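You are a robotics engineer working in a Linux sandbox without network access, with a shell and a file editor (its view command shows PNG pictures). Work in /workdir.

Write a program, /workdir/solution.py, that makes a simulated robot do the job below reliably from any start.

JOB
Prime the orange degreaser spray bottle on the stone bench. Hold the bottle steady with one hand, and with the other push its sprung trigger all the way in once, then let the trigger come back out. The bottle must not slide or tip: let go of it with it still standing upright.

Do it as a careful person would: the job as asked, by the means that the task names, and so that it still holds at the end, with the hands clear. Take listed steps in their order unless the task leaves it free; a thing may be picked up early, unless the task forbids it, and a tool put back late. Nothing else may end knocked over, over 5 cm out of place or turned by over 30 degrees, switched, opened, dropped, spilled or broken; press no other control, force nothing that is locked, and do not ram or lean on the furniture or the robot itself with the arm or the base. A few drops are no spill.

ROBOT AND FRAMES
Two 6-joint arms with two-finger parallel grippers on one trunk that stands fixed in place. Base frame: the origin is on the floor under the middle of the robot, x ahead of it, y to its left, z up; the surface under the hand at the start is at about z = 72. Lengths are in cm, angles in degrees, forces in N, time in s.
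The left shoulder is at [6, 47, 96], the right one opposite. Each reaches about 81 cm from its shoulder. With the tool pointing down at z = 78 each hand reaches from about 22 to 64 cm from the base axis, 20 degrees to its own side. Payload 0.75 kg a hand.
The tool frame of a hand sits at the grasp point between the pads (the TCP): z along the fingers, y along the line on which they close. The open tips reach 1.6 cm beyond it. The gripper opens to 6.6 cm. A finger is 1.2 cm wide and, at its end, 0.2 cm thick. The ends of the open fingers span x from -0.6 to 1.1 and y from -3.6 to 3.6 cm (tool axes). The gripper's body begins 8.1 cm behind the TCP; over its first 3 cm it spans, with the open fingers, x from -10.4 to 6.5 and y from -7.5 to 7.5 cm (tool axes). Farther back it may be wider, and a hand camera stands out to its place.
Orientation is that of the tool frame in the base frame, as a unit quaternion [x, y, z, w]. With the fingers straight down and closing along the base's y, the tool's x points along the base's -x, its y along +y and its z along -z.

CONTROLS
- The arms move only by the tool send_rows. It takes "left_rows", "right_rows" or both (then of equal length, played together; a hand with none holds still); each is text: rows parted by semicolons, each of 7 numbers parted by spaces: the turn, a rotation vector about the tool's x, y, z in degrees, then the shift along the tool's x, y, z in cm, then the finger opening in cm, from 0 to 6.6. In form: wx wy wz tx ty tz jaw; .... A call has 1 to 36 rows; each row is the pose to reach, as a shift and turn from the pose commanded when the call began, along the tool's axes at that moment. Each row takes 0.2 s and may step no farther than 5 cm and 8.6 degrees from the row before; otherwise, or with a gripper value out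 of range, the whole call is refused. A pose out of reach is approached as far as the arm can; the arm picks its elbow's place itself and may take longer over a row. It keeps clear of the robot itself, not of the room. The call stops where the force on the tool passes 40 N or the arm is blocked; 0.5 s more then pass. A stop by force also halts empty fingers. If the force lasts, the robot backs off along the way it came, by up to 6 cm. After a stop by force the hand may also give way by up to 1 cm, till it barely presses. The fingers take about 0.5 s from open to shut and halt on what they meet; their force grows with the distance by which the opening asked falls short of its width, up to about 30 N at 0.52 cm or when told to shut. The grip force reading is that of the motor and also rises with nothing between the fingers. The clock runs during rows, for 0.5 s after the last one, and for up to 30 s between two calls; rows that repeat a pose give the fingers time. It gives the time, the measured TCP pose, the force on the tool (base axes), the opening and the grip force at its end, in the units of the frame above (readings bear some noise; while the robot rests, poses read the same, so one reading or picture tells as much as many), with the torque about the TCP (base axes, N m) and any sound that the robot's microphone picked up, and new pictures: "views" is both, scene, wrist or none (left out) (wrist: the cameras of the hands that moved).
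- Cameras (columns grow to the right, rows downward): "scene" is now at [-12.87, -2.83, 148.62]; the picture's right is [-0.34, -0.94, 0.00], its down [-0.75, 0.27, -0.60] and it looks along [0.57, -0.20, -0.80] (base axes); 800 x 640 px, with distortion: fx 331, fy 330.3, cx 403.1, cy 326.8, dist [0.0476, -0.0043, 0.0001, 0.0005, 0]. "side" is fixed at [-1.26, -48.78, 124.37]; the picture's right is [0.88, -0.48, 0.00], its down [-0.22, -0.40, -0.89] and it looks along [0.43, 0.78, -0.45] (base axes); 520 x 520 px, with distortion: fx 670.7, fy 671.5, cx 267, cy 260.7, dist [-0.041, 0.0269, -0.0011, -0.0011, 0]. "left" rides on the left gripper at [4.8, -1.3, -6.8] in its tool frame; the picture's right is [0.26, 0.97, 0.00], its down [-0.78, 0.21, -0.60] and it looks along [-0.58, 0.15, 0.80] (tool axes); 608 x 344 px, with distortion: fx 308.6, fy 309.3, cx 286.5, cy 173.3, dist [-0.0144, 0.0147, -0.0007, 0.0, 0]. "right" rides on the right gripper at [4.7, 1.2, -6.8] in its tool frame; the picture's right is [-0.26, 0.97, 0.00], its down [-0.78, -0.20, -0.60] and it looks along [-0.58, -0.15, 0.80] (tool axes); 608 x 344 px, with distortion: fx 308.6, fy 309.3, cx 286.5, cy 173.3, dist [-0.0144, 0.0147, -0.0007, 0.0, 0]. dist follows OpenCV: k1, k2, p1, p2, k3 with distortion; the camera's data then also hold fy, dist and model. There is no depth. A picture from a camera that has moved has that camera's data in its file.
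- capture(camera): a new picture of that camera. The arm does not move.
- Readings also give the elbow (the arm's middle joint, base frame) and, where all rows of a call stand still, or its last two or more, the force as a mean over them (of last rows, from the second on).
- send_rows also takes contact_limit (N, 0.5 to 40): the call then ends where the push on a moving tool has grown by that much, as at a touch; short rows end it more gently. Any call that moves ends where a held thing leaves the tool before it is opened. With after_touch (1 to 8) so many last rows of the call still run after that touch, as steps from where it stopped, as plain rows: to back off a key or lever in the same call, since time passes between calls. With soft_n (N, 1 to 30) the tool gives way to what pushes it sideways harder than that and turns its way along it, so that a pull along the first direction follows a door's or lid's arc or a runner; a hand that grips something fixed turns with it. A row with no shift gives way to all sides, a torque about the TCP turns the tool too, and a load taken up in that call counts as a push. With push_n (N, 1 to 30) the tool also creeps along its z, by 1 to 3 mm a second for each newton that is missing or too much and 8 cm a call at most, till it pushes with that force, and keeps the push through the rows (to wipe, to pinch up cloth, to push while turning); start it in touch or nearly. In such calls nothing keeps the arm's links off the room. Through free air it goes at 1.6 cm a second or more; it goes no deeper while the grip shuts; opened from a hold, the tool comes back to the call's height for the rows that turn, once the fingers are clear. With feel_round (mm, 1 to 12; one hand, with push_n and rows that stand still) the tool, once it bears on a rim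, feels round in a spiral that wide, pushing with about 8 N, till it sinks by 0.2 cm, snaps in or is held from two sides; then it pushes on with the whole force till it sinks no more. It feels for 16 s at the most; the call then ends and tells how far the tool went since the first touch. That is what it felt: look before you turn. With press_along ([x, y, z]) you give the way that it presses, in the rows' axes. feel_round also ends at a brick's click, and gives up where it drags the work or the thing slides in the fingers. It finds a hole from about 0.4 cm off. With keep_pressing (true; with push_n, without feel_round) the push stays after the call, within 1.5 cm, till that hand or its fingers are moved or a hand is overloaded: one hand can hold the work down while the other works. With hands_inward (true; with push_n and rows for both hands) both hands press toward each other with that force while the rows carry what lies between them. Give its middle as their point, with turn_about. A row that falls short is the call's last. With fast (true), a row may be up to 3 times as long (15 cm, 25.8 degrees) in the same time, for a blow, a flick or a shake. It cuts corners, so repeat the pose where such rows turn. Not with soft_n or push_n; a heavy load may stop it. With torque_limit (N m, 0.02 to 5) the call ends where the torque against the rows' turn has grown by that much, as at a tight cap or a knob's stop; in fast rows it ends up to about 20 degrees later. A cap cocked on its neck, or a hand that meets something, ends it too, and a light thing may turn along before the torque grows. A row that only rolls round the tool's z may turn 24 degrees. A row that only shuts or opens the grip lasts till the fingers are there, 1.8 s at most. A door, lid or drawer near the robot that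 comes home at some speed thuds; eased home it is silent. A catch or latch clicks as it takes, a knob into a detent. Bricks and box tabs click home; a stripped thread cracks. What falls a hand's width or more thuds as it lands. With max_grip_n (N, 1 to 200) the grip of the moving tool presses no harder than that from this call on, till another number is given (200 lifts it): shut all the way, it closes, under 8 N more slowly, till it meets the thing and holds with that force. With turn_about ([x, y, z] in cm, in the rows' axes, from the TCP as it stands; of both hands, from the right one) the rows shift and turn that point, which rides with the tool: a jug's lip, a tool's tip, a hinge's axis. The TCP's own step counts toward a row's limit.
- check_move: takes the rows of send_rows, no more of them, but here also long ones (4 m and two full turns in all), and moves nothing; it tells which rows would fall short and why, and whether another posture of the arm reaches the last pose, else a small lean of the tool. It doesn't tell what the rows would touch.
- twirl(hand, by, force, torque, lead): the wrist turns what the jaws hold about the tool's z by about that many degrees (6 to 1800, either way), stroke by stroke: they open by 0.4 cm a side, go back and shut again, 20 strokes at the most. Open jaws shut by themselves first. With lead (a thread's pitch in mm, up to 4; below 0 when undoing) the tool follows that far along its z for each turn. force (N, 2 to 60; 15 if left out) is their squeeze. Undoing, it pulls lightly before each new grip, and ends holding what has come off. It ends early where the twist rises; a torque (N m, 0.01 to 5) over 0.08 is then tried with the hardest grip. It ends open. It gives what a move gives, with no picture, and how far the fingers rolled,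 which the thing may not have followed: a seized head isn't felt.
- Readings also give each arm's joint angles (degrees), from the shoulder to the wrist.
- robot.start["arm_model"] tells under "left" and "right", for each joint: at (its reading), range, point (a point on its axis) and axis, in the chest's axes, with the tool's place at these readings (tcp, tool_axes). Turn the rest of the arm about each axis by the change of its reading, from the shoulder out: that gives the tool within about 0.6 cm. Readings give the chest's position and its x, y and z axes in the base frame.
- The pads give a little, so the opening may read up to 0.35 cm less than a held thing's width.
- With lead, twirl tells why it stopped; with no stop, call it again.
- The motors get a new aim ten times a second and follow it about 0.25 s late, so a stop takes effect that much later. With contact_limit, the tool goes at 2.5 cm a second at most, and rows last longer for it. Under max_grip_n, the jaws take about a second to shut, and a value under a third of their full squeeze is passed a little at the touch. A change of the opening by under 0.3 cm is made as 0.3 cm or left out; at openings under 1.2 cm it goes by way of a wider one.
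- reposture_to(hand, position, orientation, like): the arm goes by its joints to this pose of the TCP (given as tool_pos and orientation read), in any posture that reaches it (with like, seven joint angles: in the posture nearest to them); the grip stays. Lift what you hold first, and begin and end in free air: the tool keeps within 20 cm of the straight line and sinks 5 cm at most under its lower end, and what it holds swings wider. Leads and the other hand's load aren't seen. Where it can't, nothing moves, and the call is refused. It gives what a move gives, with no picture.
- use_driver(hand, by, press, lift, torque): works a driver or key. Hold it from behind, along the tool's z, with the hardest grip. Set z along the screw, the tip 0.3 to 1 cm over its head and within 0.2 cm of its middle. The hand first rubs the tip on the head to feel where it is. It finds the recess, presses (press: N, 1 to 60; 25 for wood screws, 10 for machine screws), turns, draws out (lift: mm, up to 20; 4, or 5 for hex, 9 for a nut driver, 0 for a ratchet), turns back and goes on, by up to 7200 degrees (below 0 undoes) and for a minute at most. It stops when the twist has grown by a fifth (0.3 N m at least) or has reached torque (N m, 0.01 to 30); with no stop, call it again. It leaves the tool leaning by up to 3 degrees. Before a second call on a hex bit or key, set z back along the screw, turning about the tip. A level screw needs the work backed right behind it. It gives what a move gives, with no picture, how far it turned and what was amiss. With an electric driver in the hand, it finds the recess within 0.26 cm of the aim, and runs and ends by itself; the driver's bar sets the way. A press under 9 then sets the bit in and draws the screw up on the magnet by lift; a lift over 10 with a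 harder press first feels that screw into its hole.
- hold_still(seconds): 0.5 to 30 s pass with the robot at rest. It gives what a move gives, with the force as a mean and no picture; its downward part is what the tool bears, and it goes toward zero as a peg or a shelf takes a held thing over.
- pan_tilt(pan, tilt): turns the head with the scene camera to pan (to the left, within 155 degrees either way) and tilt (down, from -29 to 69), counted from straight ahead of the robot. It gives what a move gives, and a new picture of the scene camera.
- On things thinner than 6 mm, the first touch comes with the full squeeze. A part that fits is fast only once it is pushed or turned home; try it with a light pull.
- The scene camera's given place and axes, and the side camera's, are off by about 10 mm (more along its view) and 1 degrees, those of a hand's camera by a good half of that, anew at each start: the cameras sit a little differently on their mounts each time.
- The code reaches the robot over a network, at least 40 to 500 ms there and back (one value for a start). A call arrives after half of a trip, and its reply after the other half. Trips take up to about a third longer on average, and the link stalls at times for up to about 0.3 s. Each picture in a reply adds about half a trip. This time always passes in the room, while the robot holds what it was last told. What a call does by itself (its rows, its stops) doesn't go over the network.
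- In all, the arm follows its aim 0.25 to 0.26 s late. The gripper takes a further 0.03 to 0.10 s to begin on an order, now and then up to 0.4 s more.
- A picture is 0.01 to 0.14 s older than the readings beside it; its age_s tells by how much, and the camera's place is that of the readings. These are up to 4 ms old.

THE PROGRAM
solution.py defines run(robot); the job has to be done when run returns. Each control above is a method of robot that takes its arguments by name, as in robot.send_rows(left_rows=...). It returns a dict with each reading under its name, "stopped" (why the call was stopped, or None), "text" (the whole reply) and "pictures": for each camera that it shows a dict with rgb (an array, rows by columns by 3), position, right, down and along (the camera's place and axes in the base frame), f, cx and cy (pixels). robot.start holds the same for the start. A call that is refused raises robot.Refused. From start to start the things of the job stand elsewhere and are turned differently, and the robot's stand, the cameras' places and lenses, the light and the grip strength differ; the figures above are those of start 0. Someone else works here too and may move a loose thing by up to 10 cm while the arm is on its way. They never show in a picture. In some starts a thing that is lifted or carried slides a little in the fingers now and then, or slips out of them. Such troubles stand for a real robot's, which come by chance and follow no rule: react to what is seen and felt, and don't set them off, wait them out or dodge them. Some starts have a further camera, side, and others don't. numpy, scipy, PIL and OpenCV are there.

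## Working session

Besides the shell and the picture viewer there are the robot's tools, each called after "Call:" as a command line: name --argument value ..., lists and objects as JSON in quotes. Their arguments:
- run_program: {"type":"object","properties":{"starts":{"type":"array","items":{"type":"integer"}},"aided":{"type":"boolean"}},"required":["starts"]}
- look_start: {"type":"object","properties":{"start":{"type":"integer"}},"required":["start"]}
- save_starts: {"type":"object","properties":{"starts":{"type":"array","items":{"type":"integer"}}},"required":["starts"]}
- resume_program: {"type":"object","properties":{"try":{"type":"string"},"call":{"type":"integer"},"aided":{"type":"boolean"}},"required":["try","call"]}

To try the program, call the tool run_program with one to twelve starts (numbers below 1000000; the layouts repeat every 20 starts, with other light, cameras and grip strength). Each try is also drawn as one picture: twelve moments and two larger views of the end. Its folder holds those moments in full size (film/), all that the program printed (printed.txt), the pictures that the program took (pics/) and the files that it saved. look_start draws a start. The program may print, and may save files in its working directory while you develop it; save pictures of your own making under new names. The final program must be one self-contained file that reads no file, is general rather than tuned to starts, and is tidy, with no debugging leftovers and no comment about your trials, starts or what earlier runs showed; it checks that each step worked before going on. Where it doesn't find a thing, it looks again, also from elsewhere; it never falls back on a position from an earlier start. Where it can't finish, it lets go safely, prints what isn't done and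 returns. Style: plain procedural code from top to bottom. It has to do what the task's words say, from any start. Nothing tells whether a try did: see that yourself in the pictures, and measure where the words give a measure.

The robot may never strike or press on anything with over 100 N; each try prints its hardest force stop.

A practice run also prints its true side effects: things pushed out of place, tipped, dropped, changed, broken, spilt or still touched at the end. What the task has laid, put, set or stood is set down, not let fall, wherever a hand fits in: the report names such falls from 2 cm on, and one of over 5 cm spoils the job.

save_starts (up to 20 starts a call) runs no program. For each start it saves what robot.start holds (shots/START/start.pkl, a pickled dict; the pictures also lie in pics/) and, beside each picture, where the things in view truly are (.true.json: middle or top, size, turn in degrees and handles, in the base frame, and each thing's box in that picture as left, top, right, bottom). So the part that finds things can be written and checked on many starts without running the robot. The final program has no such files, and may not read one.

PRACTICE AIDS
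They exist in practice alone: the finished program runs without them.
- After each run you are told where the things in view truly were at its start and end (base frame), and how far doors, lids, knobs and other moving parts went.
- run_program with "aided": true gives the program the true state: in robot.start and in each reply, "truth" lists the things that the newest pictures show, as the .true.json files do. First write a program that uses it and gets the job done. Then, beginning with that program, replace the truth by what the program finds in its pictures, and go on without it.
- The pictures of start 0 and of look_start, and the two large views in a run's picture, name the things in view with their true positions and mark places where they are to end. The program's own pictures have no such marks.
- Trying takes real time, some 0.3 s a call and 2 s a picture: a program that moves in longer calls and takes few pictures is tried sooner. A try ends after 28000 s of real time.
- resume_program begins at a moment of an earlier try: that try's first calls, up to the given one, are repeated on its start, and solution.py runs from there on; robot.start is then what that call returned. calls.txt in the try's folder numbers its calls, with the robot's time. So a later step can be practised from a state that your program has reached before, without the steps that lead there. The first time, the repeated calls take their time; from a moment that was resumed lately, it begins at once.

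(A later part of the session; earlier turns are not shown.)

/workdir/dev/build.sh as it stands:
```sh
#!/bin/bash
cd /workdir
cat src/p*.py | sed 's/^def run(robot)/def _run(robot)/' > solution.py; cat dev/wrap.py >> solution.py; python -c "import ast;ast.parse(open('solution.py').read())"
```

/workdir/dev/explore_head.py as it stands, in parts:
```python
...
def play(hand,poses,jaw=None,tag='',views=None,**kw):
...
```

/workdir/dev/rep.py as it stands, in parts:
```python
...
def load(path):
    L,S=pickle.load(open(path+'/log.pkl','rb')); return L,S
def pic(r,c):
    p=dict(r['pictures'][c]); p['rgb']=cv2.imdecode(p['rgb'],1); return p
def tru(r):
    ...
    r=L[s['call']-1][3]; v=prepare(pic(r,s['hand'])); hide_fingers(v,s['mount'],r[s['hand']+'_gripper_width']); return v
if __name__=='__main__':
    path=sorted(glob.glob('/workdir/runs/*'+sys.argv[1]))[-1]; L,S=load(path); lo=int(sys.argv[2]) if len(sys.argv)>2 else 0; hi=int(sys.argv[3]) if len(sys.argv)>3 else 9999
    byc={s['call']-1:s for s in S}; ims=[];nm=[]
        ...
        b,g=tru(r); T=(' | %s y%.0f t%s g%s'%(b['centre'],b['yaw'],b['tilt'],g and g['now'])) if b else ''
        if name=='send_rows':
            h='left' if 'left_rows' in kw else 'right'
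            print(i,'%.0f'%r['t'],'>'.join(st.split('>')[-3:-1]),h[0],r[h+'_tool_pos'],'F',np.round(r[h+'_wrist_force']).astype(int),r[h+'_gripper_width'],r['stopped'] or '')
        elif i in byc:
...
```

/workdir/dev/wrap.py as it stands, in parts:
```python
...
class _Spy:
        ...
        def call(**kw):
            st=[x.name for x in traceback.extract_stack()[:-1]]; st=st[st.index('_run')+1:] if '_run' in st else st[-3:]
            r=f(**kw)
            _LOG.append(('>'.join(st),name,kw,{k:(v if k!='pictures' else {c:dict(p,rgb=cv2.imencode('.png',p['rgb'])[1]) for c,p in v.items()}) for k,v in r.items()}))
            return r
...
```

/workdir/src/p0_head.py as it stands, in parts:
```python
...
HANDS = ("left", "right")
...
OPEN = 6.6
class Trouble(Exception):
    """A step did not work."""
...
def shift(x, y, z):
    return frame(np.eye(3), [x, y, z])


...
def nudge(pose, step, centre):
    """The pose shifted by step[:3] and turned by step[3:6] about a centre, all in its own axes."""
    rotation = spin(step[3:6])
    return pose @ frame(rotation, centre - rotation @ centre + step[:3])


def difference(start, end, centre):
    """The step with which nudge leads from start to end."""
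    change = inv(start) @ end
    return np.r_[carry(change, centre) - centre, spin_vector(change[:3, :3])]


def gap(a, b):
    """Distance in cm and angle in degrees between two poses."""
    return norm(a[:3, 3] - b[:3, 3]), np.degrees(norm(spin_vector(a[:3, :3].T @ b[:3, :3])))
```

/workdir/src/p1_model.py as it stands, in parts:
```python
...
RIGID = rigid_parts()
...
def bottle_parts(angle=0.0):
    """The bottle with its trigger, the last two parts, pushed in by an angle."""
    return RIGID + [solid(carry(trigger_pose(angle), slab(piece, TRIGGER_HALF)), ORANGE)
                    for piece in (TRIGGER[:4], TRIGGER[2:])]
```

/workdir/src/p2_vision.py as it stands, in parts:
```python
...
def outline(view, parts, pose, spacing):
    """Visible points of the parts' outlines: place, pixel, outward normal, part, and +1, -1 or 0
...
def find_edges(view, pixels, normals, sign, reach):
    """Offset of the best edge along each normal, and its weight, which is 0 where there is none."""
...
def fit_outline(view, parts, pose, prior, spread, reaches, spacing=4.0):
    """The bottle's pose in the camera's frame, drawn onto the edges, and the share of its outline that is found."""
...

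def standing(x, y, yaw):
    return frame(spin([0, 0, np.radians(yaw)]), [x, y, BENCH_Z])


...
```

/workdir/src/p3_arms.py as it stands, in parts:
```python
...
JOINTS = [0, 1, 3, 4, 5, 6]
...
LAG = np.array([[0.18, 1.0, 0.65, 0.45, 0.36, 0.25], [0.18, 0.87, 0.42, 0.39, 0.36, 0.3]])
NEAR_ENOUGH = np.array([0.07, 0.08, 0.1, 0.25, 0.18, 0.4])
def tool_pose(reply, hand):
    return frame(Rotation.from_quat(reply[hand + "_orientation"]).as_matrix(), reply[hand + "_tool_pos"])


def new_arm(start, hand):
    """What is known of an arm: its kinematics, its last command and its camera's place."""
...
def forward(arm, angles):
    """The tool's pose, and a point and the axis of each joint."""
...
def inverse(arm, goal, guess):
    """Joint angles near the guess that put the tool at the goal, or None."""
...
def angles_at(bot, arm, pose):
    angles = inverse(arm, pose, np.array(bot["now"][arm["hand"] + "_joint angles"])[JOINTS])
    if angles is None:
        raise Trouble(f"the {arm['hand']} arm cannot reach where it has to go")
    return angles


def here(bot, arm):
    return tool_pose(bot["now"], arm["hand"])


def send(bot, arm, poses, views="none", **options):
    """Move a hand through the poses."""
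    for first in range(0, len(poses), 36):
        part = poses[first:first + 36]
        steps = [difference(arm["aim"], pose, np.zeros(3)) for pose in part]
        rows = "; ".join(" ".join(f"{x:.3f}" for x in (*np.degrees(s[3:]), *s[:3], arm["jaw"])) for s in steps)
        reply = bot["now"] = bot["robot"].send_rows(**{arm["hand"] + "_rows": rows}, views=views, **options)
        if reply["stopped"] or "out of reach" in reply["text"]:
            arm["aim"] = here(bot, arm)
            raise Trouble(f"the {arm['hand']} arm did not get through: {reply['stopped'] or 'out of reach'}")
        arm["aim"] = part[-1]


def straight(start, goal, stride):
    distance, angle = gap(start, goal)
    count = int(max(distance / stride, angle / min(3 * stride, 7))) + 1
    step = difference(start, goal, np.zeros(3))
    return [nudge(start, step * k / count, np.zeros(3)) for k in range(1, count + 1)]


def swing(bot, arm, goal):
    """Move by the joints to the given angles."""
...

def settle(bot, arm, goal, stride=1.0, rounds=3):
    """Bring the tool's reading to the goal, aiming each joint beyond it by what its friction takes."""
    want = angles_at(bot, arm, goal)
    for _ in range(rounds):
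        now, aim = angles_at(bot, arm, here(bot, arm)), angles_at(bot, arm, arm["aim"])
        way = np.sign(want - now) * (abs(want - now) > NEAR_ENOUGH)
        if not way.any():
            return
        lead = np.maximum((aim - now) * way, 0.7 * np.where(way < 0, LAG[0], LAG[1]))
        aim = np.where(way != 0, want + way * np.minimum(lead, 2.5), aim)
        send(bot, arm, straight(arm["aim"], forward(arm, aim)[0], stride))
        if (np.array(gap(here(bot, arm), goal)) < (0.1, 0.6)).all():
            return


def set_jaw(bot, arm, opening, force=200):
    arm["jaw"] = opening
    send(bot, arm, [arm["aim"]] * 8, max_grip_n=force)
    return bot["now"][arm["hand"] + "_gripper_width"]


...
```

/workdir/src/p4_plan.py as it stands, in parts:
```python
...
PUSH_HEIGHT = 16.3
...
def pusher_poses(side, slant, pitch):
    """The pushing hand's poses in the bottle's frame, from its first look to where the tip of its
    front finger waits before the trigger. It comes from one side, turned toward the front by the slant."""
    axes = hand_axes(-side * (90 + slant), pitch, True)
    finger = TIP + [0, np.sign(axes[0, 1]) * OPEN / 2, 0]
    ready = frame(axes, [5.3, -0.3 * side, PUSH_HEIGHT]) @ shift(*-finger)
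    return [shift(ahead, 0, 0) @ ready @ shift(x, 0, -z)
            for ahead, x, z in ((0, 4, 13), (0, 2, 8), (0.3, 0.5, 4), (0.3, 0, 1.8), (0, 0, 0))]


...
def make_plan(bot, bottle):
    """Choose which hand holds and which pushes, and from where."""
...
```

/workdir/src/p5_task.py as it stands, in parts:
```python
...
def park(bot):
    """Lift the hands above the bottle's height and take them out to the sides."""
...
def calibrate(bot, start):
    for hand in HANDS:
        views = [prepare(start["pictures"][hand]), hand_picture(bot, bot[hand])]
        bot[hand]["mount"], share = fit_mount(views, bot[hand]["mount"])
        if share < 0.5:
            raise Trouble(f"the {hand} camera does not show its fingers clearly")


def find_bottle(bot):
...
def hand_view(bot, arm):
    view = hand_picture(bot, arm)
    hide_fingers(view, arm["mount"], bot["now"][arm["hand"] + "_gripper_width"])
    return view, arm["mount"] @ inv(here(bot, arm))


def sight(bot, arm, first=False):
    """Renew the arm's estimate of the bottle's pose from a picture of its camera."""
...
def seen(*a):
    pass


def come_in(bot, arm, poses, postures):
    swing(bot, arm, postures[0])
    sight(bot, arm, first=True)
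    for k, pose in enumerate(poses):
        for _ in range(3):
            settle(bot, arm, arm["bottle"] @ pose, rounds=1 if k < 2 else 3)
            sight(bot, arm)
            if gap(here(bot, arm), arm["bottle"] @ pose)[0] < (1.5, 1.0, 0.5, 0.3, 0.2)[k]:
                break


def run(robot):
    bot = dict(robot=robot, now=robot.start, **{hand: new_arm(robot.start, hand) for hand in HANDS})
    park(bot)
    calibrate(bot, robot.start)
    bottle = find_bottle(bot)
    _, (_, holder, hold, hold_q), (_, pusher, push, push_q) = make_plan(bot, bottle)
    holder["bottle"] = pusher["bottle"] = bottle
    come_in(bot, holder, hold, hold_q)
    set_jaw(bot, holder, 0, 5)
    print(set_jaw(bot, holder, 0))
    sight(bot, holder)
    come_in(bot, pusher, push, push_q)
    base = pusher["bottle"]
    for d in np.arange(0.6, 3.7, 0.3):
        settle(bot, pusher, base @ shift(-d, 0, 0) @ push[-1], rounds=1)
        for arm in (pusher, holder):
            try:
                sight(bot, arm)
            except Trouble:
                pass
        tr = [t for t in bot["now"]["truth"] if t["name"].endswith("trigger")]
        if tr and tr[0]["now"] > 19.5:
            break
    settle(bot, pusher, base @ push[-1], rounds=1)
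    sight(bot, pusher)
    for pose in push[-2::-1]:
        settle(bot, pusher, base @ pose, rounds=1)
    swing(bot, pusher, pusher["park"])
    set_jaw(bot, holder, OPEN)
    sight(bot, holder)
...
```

View /workdir/runs/005_start0/film.png

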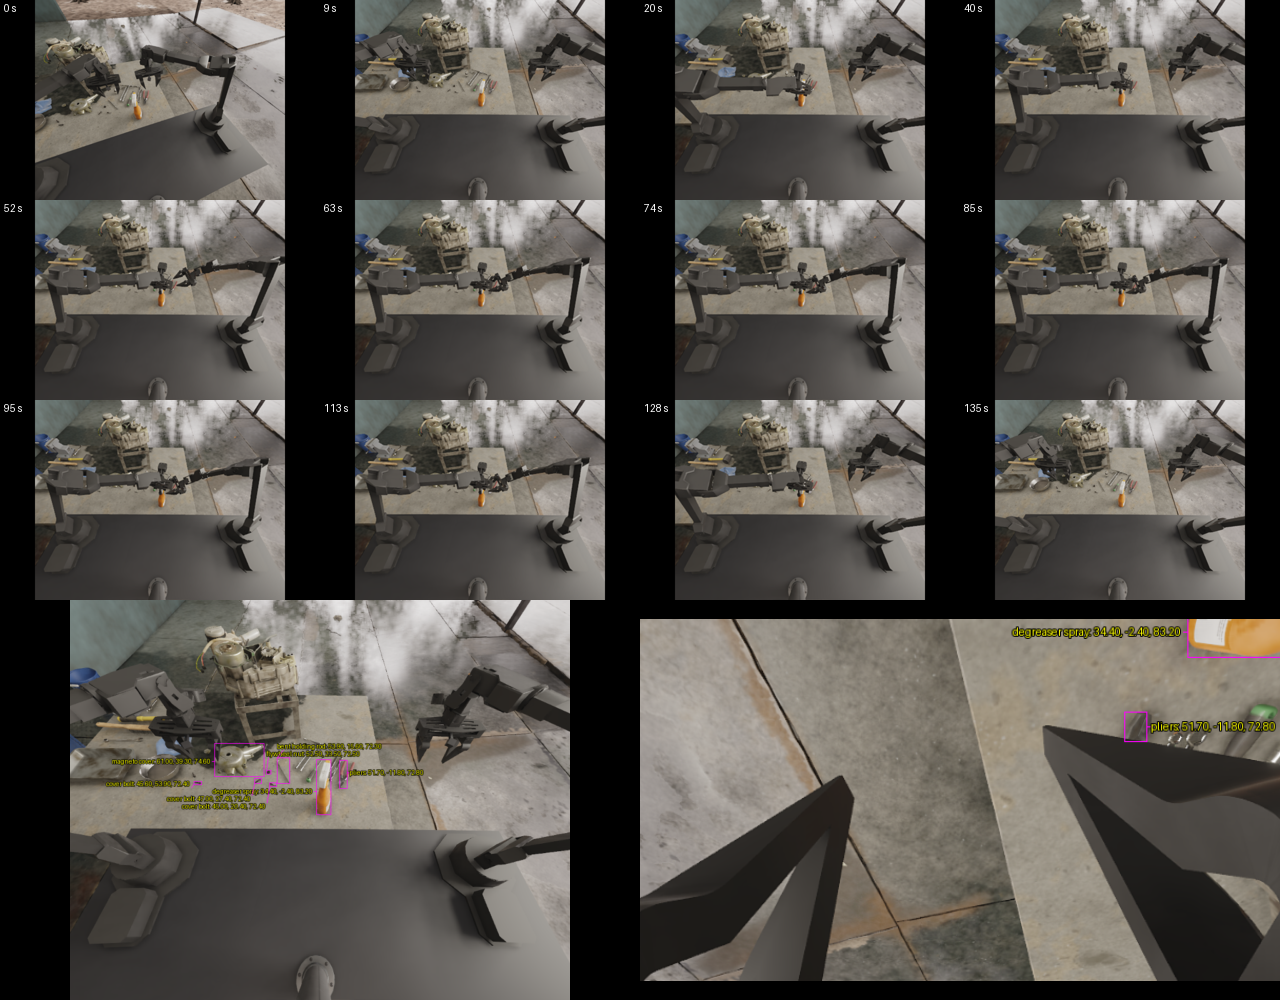

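```bash
cd /workdir/dev; sed -i "s/if name=='send_rows':/if name=='send_rows' and i not in byc:/" rep.py; python rep.py 005_start0 | grep SEE
```

```text
7    SEE l q 0.81 tip [-14.02   1.02  31.85] jump [ 1.48 -0.28 -0.93] [ 1.1 -0.3  1.5]   | [35.0, -2.3, 83.2] y165 t0 g-0.0
9    SEE l q 0.87 tip [-12.02   0.26  31.01] jump [-0.07 -0.04  0.05] [ 0.2 -0.   0. ]   | [35.0, -2.3, 83.2] y165 t0 g-0.0
11    SEE l q 0.84 tip [-8.34  0.1  26.37] jump [-0.14  0.01  0.39] [-0.4  0.5 -0.4]   | [35.0, -2.3, 83.2] y165 t0 g-0.0
15    SEE l q 0.81 tip [-4.79 -0.08 24.37] jump [-0.02 -0.08  0.1 ] [-0.5  0.9 -0.1]   | [35.0, -2.3, 83.2] y165 t0 g-0.0
17    SEE l q 0.83 tip [-2.22 -0.08 22.52] jump [-0.01 -0.05  0.12] [-0.5  0.6 -0.1]   | [35.0, -2.3, 83.2] y165 t0 g-0.0
21    SEE l q 0.88 tip [-0.57  0.1  19.72] jump [ 0.06 -0.04  0.05] [-0.1  0.2  0.2]   | [35.0, -2.3, 83.2] y165 t0 g-0.0
24    SEE l q 0.90 tip [-0.53  0.   20.24] jump [-0.   -0.01  0.01] [-0.1  0.1 -0.2]   | [35.0, -2.3, 83.2] y165 t0 g-0.0
27    SEE l q 0.91 tip [-0.43  0.01 20.39] jump [-0.04  0.03  0.02] [ 0.  -0.1  0.2]   | [35.0, -2.3, 83.2] y166 t0 g-0.0
29    SEE r q 0.83 tip [ 7.38 -9.55 26.62] jump [ 0.39 -2.04 -2.91] [-4.7 -3.   1.1]   | [35.0, -2.3, 83.2] y166 t0 g-0.0
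31    SEE r q 0.81 tip [  7.79 -10.61  24.44] jump [ 0.04 -0.01  0.06] [ 0.3 -0.1 -0.1]   | [35.0, -2.3, 83.2] y166 t0 g-0.0
33    SEE r q 0.86 tip [ 6.31 -7.32 20.64] jump [-0.37  0.13  0.24] [ 0.2 -0.1  0. ]   | [35.0, -2.3, 83.2] y166 t0 g-0.0
37    SEE r q 0.87 tip [ 4.82 -4.65 17.57] jump [-0.26  0.19  0.27] [ 0.1 -0.1  0.3]   | [35.0, -2.2, 83.2] y166 t0 g-0.0
41    SEE r q 0.86 tip [ 4.56 -4.42 18.29] jump [-0.01  0.01 -0.  ] [-0.2 -0.1  0. ]   | [35.0, -2.2, 83.2] y166 t0 g-0.0
45    SEE r q 0.85 tip [ 3.55 -2.91 16.62] jump [-0.13  0.09  0.16] [ 0.  -0.1  0.1]   | [34.9, -2.2, 83.2] y166 t0 g-0.0
49    SEE r q 0.86 tip [ 3.53 -2.83 16.85] jump [0.01 0.02 0.02] [-0.   0.1  0. ]   | [34.9, -2.2, 83.3] y166 t0 g-0.0
53    SEE r q 0.84 tip [ 2.29 -1.5  16.03] jump [-0.1   0.04  0.11] [-0.1 -0.2  0. ]   | [34.9, -2.2, 83.3] y166 t0 g-0.0
57    SEE r q 0.84 tip [ 2.32 -1.42 16.1 ] jump [0.01 0.02 0.02] [-0.1 -0.   0. ]   | [34.9, -2.2, 83.3] y166 t0 g-0.0
60    SEE r q 0.83 tip [ 2.41 -1.31 16.42] jump [ 0.02 -0.05  0.01] [ 0.1  0.  -0.1]   | [34.9, -2.2, 83.3] y166 t0 g-0.0
62    SEE r q 0.83 tip [ 2.02 -1.33 16.42] jump [0.02 0.03 0.04] [0.  0.1 0.1]   | [34.9, -2.2, 83.3] y166 t0 g-0.0
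63    SEE l q 0.91 tip [-0.41  0.01 20.38] jump [-0.11  0.06  0.04] [-0.2  0.1 -0. ]   | [34.9, -2.2, 83.3] y166 t0 g-0.0
65    SEE r q 0.83 tip [ 1.74 -1.33 16.34] jump [-0.06 -0.01  0.02] [-0.1  0.  -0. ]   | [34.9, -2.2, 83.3] y166 t0 g-0.0
66    SEE l q 0.91 tip [-0.41  0.01 20.38] jump [-0.04 -0.02  0.03] [0.  0.  0.1]   | [34.9, -2.3, 83.3] y166 t0 g-0.0
68    SEE r q 0.85 tip [ 1.73 -1.33 16.34] jump [-0.16 -0.08 -0.02] [-0.1  0.1  0.1]   | [34.7, -2.3, 83.3] y166 t0 g-0.0
69    SEE l q 0.90 tip [-0.42  0.01 20.39] jump [-0.13 -0.11 -0.04] [-0.2  0.2 -0. ]   | [34.7, -2.3, 83.3] y166 t0 g-0.0
71    SEE r q 0.83 tip [ 1.73 -1.33 16.31] jump [-0.15 -0.1  -0.01] [-0.   0.2 -0.1]   | [34.5, -2.4, 83.3] y166 t1 g-0.0
72    SEE l q 0.90 tip [-0.42  0.01 20.39] jump [-0.17 -0.1  -0.01] [-0.1  0.3 -0. ]   | [34.5, -2.4, 83.3] y166 t1 g-0.0
74    SEE r q 0.78 tip [ 1.68 -1.35 16.34] jump [-0.15  0.06 -0.06] [-0. -0.  0.]   | [34.4, -2.3, 83.3] y166 t1 g1.4
75    SEE l q 0.91 tip [-0.42  0.01 20.39] jump [-0.06  0.02  0.02] [0.1 0.1 0. ]   | [34.4, -2.3, 83.3] y166 t1 g1.7
77    SEE r q 0.64 tip [ 1.24 -1.18 16.11] jump [-0.02  0.    0.07] [ 0.2  0.1 -0.1]   | [34.4, -2.3, 83.3] y166 t1 g8.1
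78    SEE l q 0.90 tip [-0.41  0.01 20.38] jump [-0.06  0.05 -0.03] [0.1 0.2 0.1]   | [34.4, -2.3, 83.3] y166 t1 g8.3
80    SEE r q 0.67 tip [ 0.88 -1.18 16.1 ] jump [-0.07 -0.01  0.02] [-0.1  0.   0.6]   | [34.3, -2.3, 83.3] y166 t1 g13.5
81    SEE l q 0.91 tip [-0.41  0.01 20.38] jump [-0.05 -0.01 -0.  ] [ 0.1  0.1 -0. ]   | [34.3, -2.3, 83.3] y166 t1 g13.6
83    SEE r q 0.68 tip [ 0.71 -1.2  16.09] jump [-0.09 -0.06  0.01] [ 0.   0.  -0.1]   | [34.2, -2.3, 83.3] y166 t1 g16.4
84    SEE l q 0.92 tip [-0.4   0.01 20.37] jump [-0.12 -0.1   0.01] [ 0.   0.1 -0.1]   | [34.2, -2.3, 83.3] y166 t1 g16.7
86    SEE r q 0.69 tip [ 0.46 -1.16 16.09] jump [-0.13  0.    0.04] [0.  0.1 0.2]   | [34.1, -2.3, 83.3] y166 t1 g20.0
87    SEE l q 0.91 tip [-0.4   0.01 20.38] jump [-0.08 -0.    0.02] [0.  0.2 0.2]   | [34.1, -2.3, 83.3] y166 t1 g19.8
89    SEE r q 0.83 tip [ 2.35 -1.39 16.23] jump [0.67 0.2  0.08] [ 0.1 -0.2 -0.4]   | [34.7, -2.2, 83.5] y166 t1 g-0.0
96    SEE l q 0.92 tip [-0.18  0.24 20.57] jump [ 0.25 -0.07 -0.05] [ 0.2 -0.9  0.4]   | [34.4, -2.4, 83.2] y166 t0 g-0.0
```

View /workdir/tmp/z0.png

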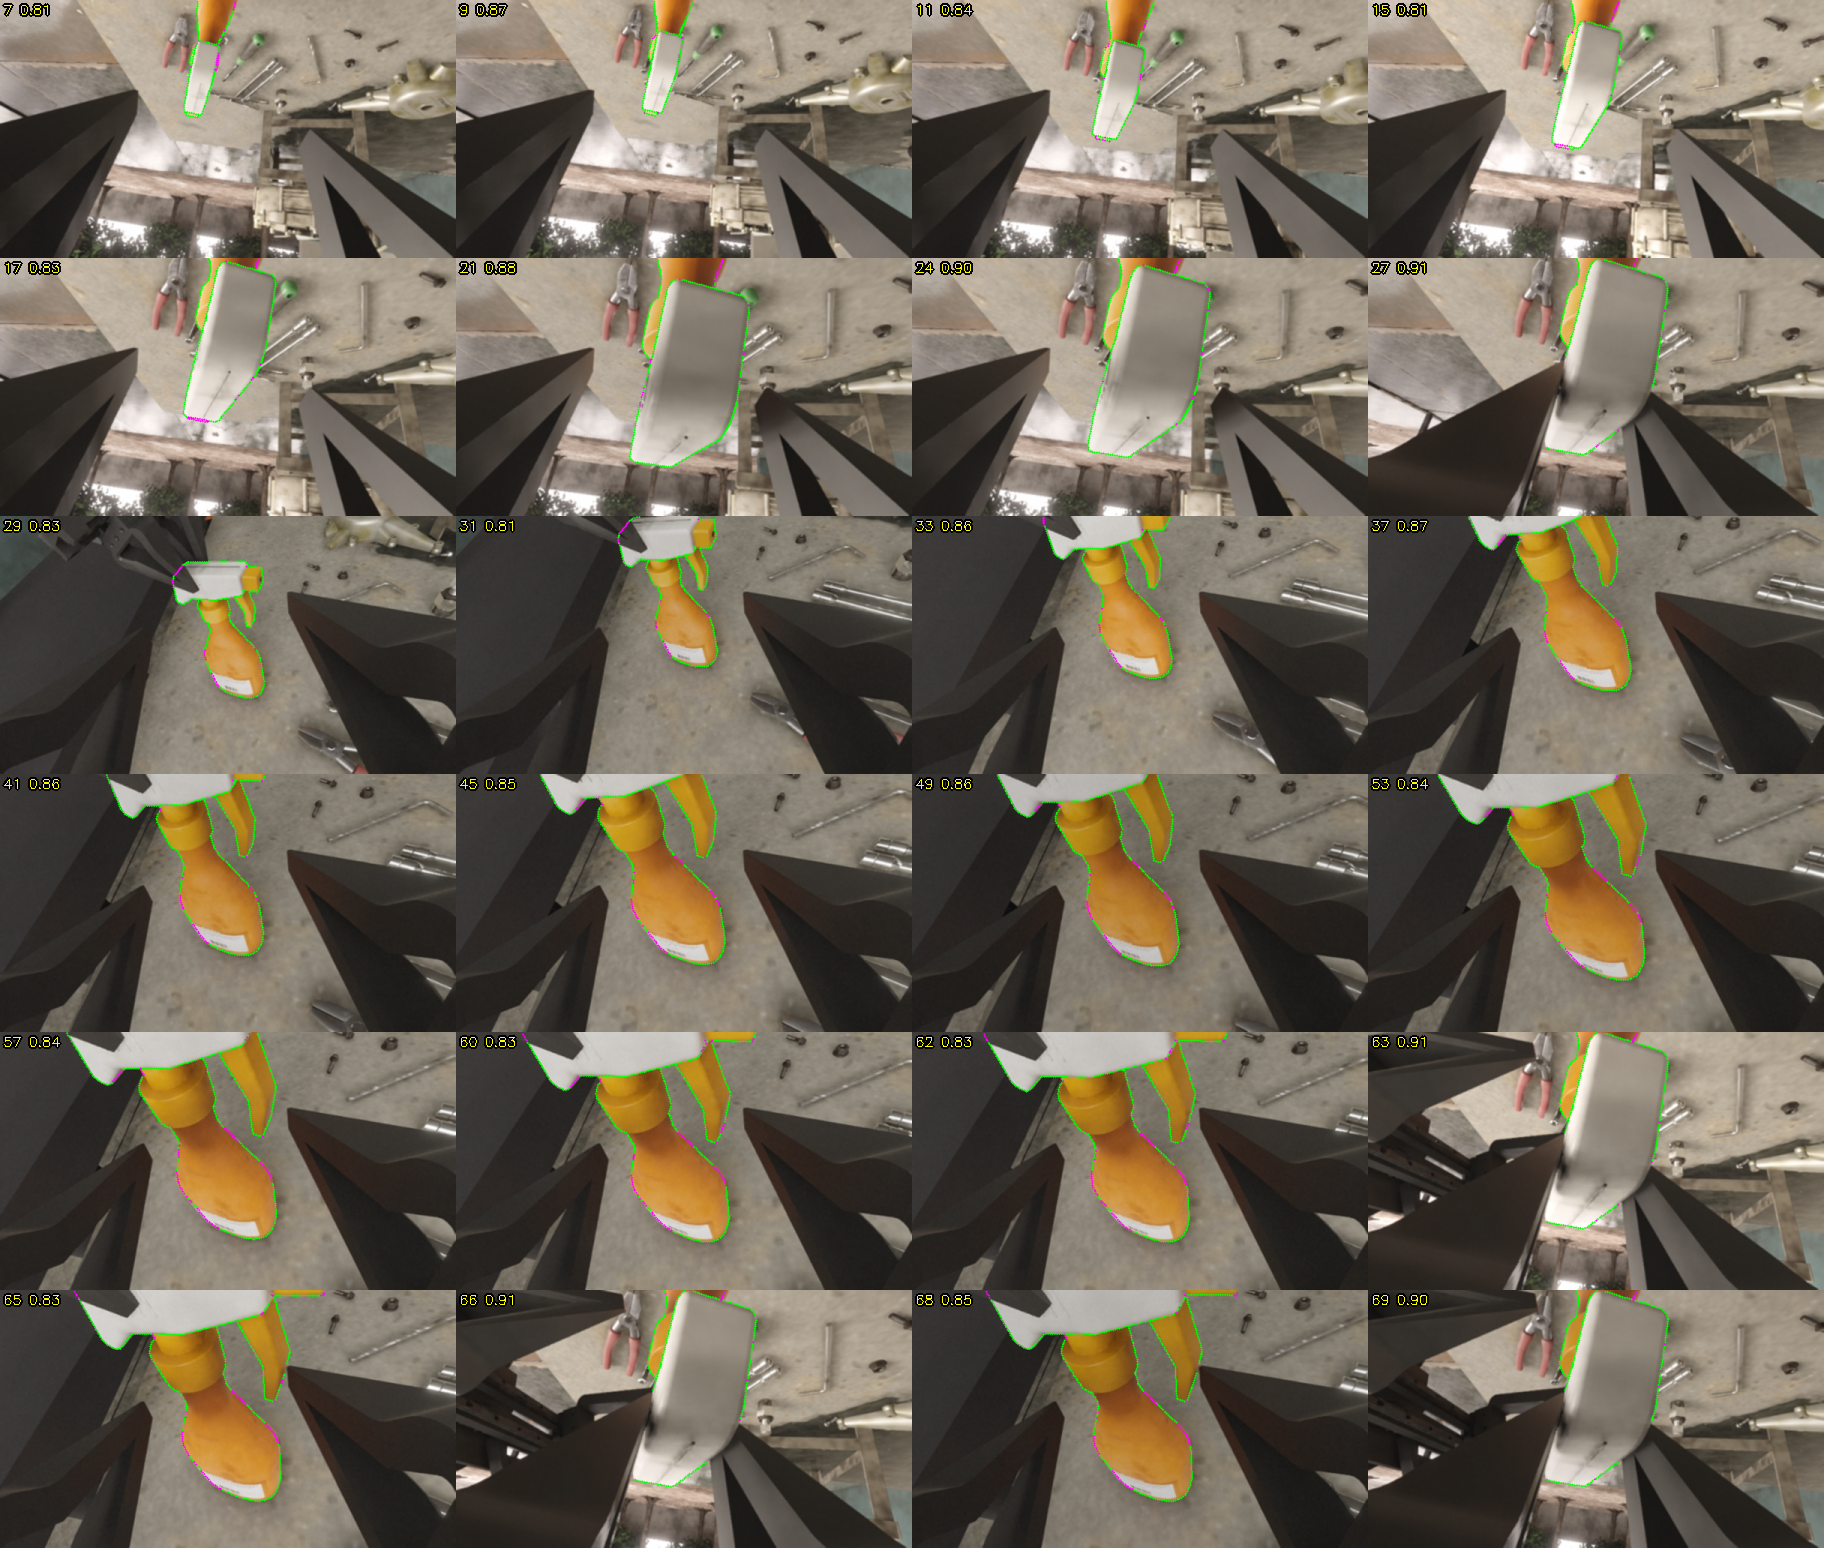

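```bash
cd /workdir/dev; cat > t10.py <<'E'
from rep import *
def replay(L):
    st=dict(L[0][3]); st['pictures']={c:pic(L[0][3],c) for c in st['pictures']}
    A={h:new_arm(st,h) for h in HANDS}; out=[]
    for i,(s,name,kw,r) in enumerate(L):
        if name not in('send_rows','hold_still'): continue
        for h in HANDS:
            a=A[h]
            if h+'_rows' in kw:
                x=np.array(kw[h+'_rows'].split(';')[-1].split(),float); a['aim']=nudge(a['aim'],np.r_[x[3:6],np.radians(x[:3])],np.zeros(3))
            q=inverse(a,tool_pose(r,h),np.array(r[h+'_joint angles'])[JOINTS]); qa=inverse(a,a['aim'],q)
            T,P,X=forward(a,q); J=np.vstack([np.cross(X,T[:3,3]-P).T/100,X.T])
            tau=J.T@np.r_[r[h+'_wrist_force'],r[h+'_wrist_torque']]
            out.append((i,h,r['t'],q,qa-q,tau,J,h+'_rows' in kw))
    return A,out
if __name__=='__main__':
    L,S=load(sorted(glob.glob('/workdir/runs/*'+sys.argv[1]))[-1]); A,out=replay(L)
    for h in HANDS:
        o=[x for x in out if x[1]==h]; D=np.array([x[4] for x in o]); T=np.array([x[5] for x in o])
        print(h,[(round(np.polyfit(D[:,j],T[:,j],1)[0],3),round(np.polyfit(D[:,j],T[:,j],1)[1],2),round(np.corrcoef(D[:,j],T[:,j])[0,1],2)) for j in range(6)])
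    for x in out:
        if x[1]=='left' and 22<=x[0]<=96 and (x[0]<34 or x[0]%3==0): print(x[0],x[2],'lead',x[4],'tau',x[5])
E
python t10.py 005_start0
```

```text
left [(np.float64(-1.143), np.float64(0.2), np.float64(-0.27)), (np.float64(-0.257), np.float64(0.29), np.float64(-0.12)), (np.float64(-2.358), np.float64(-1.33), np.float64(-0.42)), (np.float64(-0.469), np.float64(0.25), np.float64(-0.37)), (np.float64(-2.114), np.float64(-0.22), np.float64(-0.37)), (np.float64(-0.039), np.float64(-0.01), np.float64(-0.15))]
right [(np.float64(-3.393), np.float64(-0.12), np.float64(-0.82)), (np.float64(-2.063), np.float64(-0.31), np.float64(-0.91)), (np.float64(-4.379), np.float64(0.33), np.float64(-0.86)), (np.float64(-0.179), np.float64(0.25), np.float64(-0.08)), (np.float64(-2.965), np.float64(-1.72), np.float64(-0.58)), (np.float64(-0.116), np.float64(0.03), np.float64(-0.61))]
22 32.4 lead [-0.26 -1.36 -0.72  0.64  0.19 -0.25] tau [ 0.78  3.66  2.5   0.69  0.16 -0.04]
23 33.3 lead [-0.28 -1.41 -0.53  0.47 -0.12 -0.25] tau [ 0.35  4.31  2.78  0.62  0.07 -0.05]
24 34.1 lead [-0.27 -1.34 -0.49  0.52 -0.08 -0.25] tau [ 0.    3.54  2.33  0.37  0.1  -0.1 ]
25 39.7 lead [-0.07 -1.21 -0.33  0.04 -0.07 -0.06] tau [ 0.96 -0.41 -2.11 -0.18 -1.61 -0.04]
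26 42.0 lead [-0.1  -1.15 -0.47  0.21  0.   -0.3 ] tau [ 1.25 -0.43 -3.75 -0.14 -2.58  0.02]
27 42.8 lead [-0.08 -1.08 -0.59  0.18  0.17 -0.31] tau [ 0.98  0.16 -3.21 -0.07 -2.38  0.07]
28 46.8 lead [-0.08 -1.08 -0.59  0.18  0.17 -0.31] tau [ 0.7   0.31 -2.31 -0.12 -1.8   0.01]
29 47.7 lead [-0.09 -1.08 -0.61  0.18  0.17 -0.33] tau [ 0.41 -0.51 -2.81 -0.25 -1.86  0.06]
30 49.2 lead [-0.09 -1.06 -0.64  0.18  0.18 -0.33] tau [ 0.9   0.04 -2.4  -0.01 -1.82  0.04]
31 50.1 lead [-0.09 -1.06 -0.64  0.18  0.18 -0.33] tau [ 0.38  0.05 -2.15 -0.17 -1.58  0.04]
32 52.3 lead [-0.09 -1.03 -0.68  0.19  0.19 -0.34] tau [ 0.33 -0.33 -1.94 -0.21 -1.3   0.  ]
33 53.2 lead [-0.09 -1.01 -0.72  0.19  0.21 -0.35] tau [ 0.3   0.34 -1.36 -0.1  -1.13  0.01]
36 56.8 lead [-0.1  -0.98 -0.75  0.19  0.21 -0.35] tau [ 0.39  0.39 -1.19 -0.04 -1.05 -0.01]
39 59.8 lead [-0.12 -1.02 -0.68  0.23  0.06 -0.36] tau [ 0.84  0.03 -1.18  0.02 -0.94 -0.05]
42 63.3 lead [-0.12 -0.97 -0.81  0.25  0.13 -0.39] tau [-0.11  0.14 -0.67 -0.14 -0.53 -0.01]
45 65.9 lead [-0.1  -0.9  -0.92  0.22  0.29 -0.41] tau [ 0.24 -0.17 -0.78 -0.07 -0.53 -0.04]
48 68.9 lead [-0.11 -0.89 -0.93  0.22  0.28 -0.41] tau [ 0.29  0.03 -0.62 -0.02 -0.5  -0.02]
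51 72.2 lead [-0.11 -0.86 -0.95  0.21  0.28 -0.4 ] tau [ 0.44  0.04 -0.48  0.05 -0.39  0.01]
54 75.2 lead [-0.12 -0.85 -0.95  0.21  0.26 -0.41] tau [-0.2  -0.59 -0.8  -0.2  -0.34 -0.02]
57 77.8 lead [-0.12 -0.85 -0.95  0.21  0.26 -0.41] tau [ 0.3   0.01 -0.33  0.06 -0.25  0.01]
60 80.6 lead [-0.12 -0.84 -0.94  0.21  0.25 -0.4 ] tau [ 0.84 -0.02 -0.35  0.18 -0.3  -0.05]
63 83.7 lead [-0.12 -0.84 -0.93  0.21  0.23 -0.39] tau [-0.15 -0.07 -0.4  -0.13 -0.23 -0.05]
66 86.8 lead [-0.17 -0.81 -0.92  0.21  0.18 -0.42] tau [ 0.78  0.12 -0.21  0.17 -0.31 -0.06]
69 89.8 lead [-0.26 -0.82 -0.88 -0.06  0.14 -0.4 ] tau [ 1.    0.39  0.86  0.42  0.25 -0.04]
72 93.0 lead [-0.41 -0.84 -0.77 -0.29 -0.07 -0.4 ] tau [ 1.17  0.33  0.64  0.5   0.13 -0.02]
75 96.0 lead [-0.48 -0.8  -0.79 -0.23 -0.22 -0.45] tau [ 1.61 -0.04  0.78  0.61  0.4   0.  ]
78 99.1 lead [-0.49 -0.81 -0.79 -0.32 -0.39 -0.51] tau [ 1.76 -0.05  0.64  0.61  0.42  0.01]
81 102.3 lead [-0.52 -0.77 -0.86 -0.32 -0.36 -0.45] tau [ 1.49  0.58  1.8   0.69  1.08 -0.02]
84 105.3 lead [-0.66 -0.7  -0.96 -0.34 -0.26 -0.49] tau [ 1.81  0.47  1.47  0.75  0.86 -0.01]
87 108.3 lead [-0.69 -0.75 -0.74 -0.54 -0.65 -0.56] tau [ 1.07 -0.05  3.17  0.88  2.4   0.01]
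90 112.7 lead [-0.2  -0.73 -0.64 -0.06 -0.31 -0.52] tau [-0.53  4.    4.25  0.81  1.93  0.09]
93 117.5 lead [-0.18 -0.78 -0.44 -0.1  -0.43 -0.43] tau [0.05 3.01 2.89 0.71 1.16 0.06]
96 125.2 lead [-0.15 -0.74 -0.63 -0.65 -0.2  -0.63] tau [ 0.39  0.87  0.65  0.17  0.08 -0.  ]
```

```bash
cd /workdir/src; python - <<'E'
p='p3_arms.py'; s=open(p).read()
a=s.index('def send('); b=s.index('def straight(')
s=s[:a]+'''def play(bot, paths, views="none", **options):
    """Move the hands named in paths through their poses, together, in one call."""
    for hand, poses in paths.items():
        steps = [difference(bot[hand]["aim"], pose, np.zeros(3)) for pose in poses]
        options[hand + "_rows"] = "; ".join(
            " ".join(f"{x:.3f}" for x in (*np.degrees(step[3:]), *step[:3], bot[hand]["jaw"])) for step in steps)
    reply = bot["now"] = bot["robot"].send_rows(views=views, **options)
    hitch = reply["stopped"] or ("out of reach" if "out of reach" in reply["text"] else None)
    for hand, poses in paths.items():
        bot[hand]["aim"] = tool_pose(reply, hand) if hitch else poses[-1]
    if hitch:
        raise Trouble(f"a move of the {' and '.join(paths)} hand fell short: {hitch}")


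def send(bot, arm, poses, **options):
    for first in range(0, len(poses), 36):
        play(bot, {arm["hand"]: poses[first:first + 36]}, **options)


'''+s[b:]
a=s.index('def settle('); b=s.index('def set_jaw(')
s=s[:a]+'''def aim_for(bot, arm, goal):
    """The command that brings the tool's reading to the goal: beyond it by what each joint lags."""
    want, now, aim = (angles_at(bot, arm, pose) for pose in (goal, here(bot, arm), arm["aim"]))
    way = np.sign(want - now) * (abs(want - now) > NEAR_ENOUGH)
    lead = np.clip((aim - now) * way, 0.7 * np.where(way < 0, LAG[0], LAG[1]), 2.5)
    return forward(arm, np.where(way != 0, want + way * lead, aim))[0]


def settle(bot, arm, goal, stride=1.0):
    send(bot, arm, straight(arm["aim"], aim_for(bot, arm, goal), stride))


def relax(bot, arm):
    """Aim at where the tool is, so that it does not creep on."""
    send(bot, arm, straight(arm["aim"], here(bot, arm), 2.0))


'''+s[b:]
open(p,'w').write(s)
p='p2_vision.py'; s=open(p).read()
s=s.replace('''def standing(''','''def fit_trigger(view, pose, angles):
    """The trigger's angle, out of those given, and the share of its outline that is found there."""
    shares = []
    for angle in angles:
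        _, pixels, normals, part, sign = outline(view, bottle_parts(angle), pose, 3.0)
        on = part >= len(RIGID)
        if on.sum() < 8:
            shares.append(0.0)
            continue
        offset, weight = find_edges(view, pixels[on], normals[on], sign[on], 4)
        shares.append(np.mean((weight > 0) * np.exp(-0.5 * (offset / 1.5) ** 2)))
    return angles[np.argmax(shares)], max(shares)


def standing(''')
open(p,'w').write(s)
p='p4_plan.py'; s=open(p).read()
s=s.replace('[5.3, -0.3 * side, PUSH_HEIGHT]','[5.05, -0.2 * side, PUSH_HEIGHT]').replace('((0, 4, 13), (0, 2, 8), (0.3, 0.5, 4), (0.3, 0, 1.8), (0, 0, 0))','((0, 4, 15), (0, 2, 8), (0.2, 0.5, 4), (0.1, 0, 1.8), (0, 0, 0))')
open(p,'w').write(s)
p='p5_task.py'; s=open(p).read()
a=s.index('def come_in(')
s=s[:a]+'''def come_in(bot, arm, poses, postures):
    swing(bot, arm, postures[0])
    sight(bot, arm, first=True)
    for pose, near in zip(poses, (2.5, 1.0, 0.5, 0.3, 0.2)):
        for _ in range(5):
            if gap(here(bot, arm), arm["bottle"] @ pose)[0] < near:
                break
            settle(bot, arm, arm["bottle"] @ pose)
            sight(bot, arm)
    relax(bot, arm)


def read_trigger(bot, arm, last):
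    view, to_camera = hand_view(bot, arm)
    expected = to_camera @ arm["bottle"]
    angle, pose = last, expected
    for angles in (np.arange(-3, 25.0), np.arange(-1.5, 1.6, 0.25)):
        pose, share = fit_outline(view, bottle_parts(angle), pose, expected, [0.3] * 3 + [0.015] * 3, (12, 8, 6, 4, 3, 2, 2))
        angle, sure = fit_trigger(view, pose, angles if len(angles) > 20 else angle + angles)
    seen(view, bottle_parts(angle), pose, share, expected, arm, np.array([angle, sure]))
    arm["bottle"] = inv(to_camera) @ pose
    return angle


def push_trigger(bot, holder, pusher, ready):
    rest, base = here(bot, holder), pusher["bottle"]
    angle = read_trigger(bot, pusher, 0)
    trail = {arm["hand"]: [arm["aim"]] for arm in (holder, pusher)}
    for depth in np.arange(0.4, 3.0, 0.2):
        aims = {pusher["hand"]: aim_for(bot, pusher, base @ shift(-depth, 0, 0) @ ready),
                holder["hand"]: shift(*(rest[:3, 3] - here(bot, holder)[:3, 3]) * [1, 1, 0]) @ holder["aim"]}
        play(bot, {hand: [aim] for hand, aim in aims.items()})
        for hand, aim in aims.items():
            trail[hand].append(aim)
        before, angle = angle, read_trigger(bot, pusher, angle)
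        if before > 17 and angle - before < 0.7:
            break
    play(bot, {hand: aims[-2::-1] for hand, aims in trail.items()})
    settle(bot, pusher, base @ ready)
    return read_trigger(bot, pusher, 0)


def run(robot):
    bot = dict(robot=robot, now=robot.start, **{hand: new_arm(robot.start, hand) for hand in HANDS})
    park(bot)
    calibrate(bot, robot.start)
    bottle = find_bottle(bot)
    _, (_, holder, hold, hold_q), (_, pusher, push, push_q) = make_plan(bot, bottle)
    holder["bottle"] = pusher["bottle"] = bottle
    come_in(bot, holder, hold, hold_q)
    set_jaw(bot, holder, 0, 5)
    set_jaw(bot, holder, 0)
    sight(bot, holder)
    send(bot, holder, [shift(0, 0, -0.5) @ here(bot, holder)] * 2)
    sight(bot, holder)
    come_in(bot, pusher, push, push_q)
    push_trigger(bot, holder, pusher, push[-1])
    for pose in push[-2::-1]:
        settle(bot, pusher, pusher["bottle"] @ pose)
    swing(bot, pusher, pusher["park"])
    relax(bot, holder)
    sight(bot, holder)
    set_jaw(bot, holder, OPEN)
    sight(bot, holder)
    for pose in hold[-2::-1]:
        settle(bot, holder, holder["bottle"] @ pose)
    swing(bot, holder, holder["park"])
    find_bottle(bot)
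'''
open(p,'w').write(s)
E
../dev/build.sh
```

```text
(no output)
```

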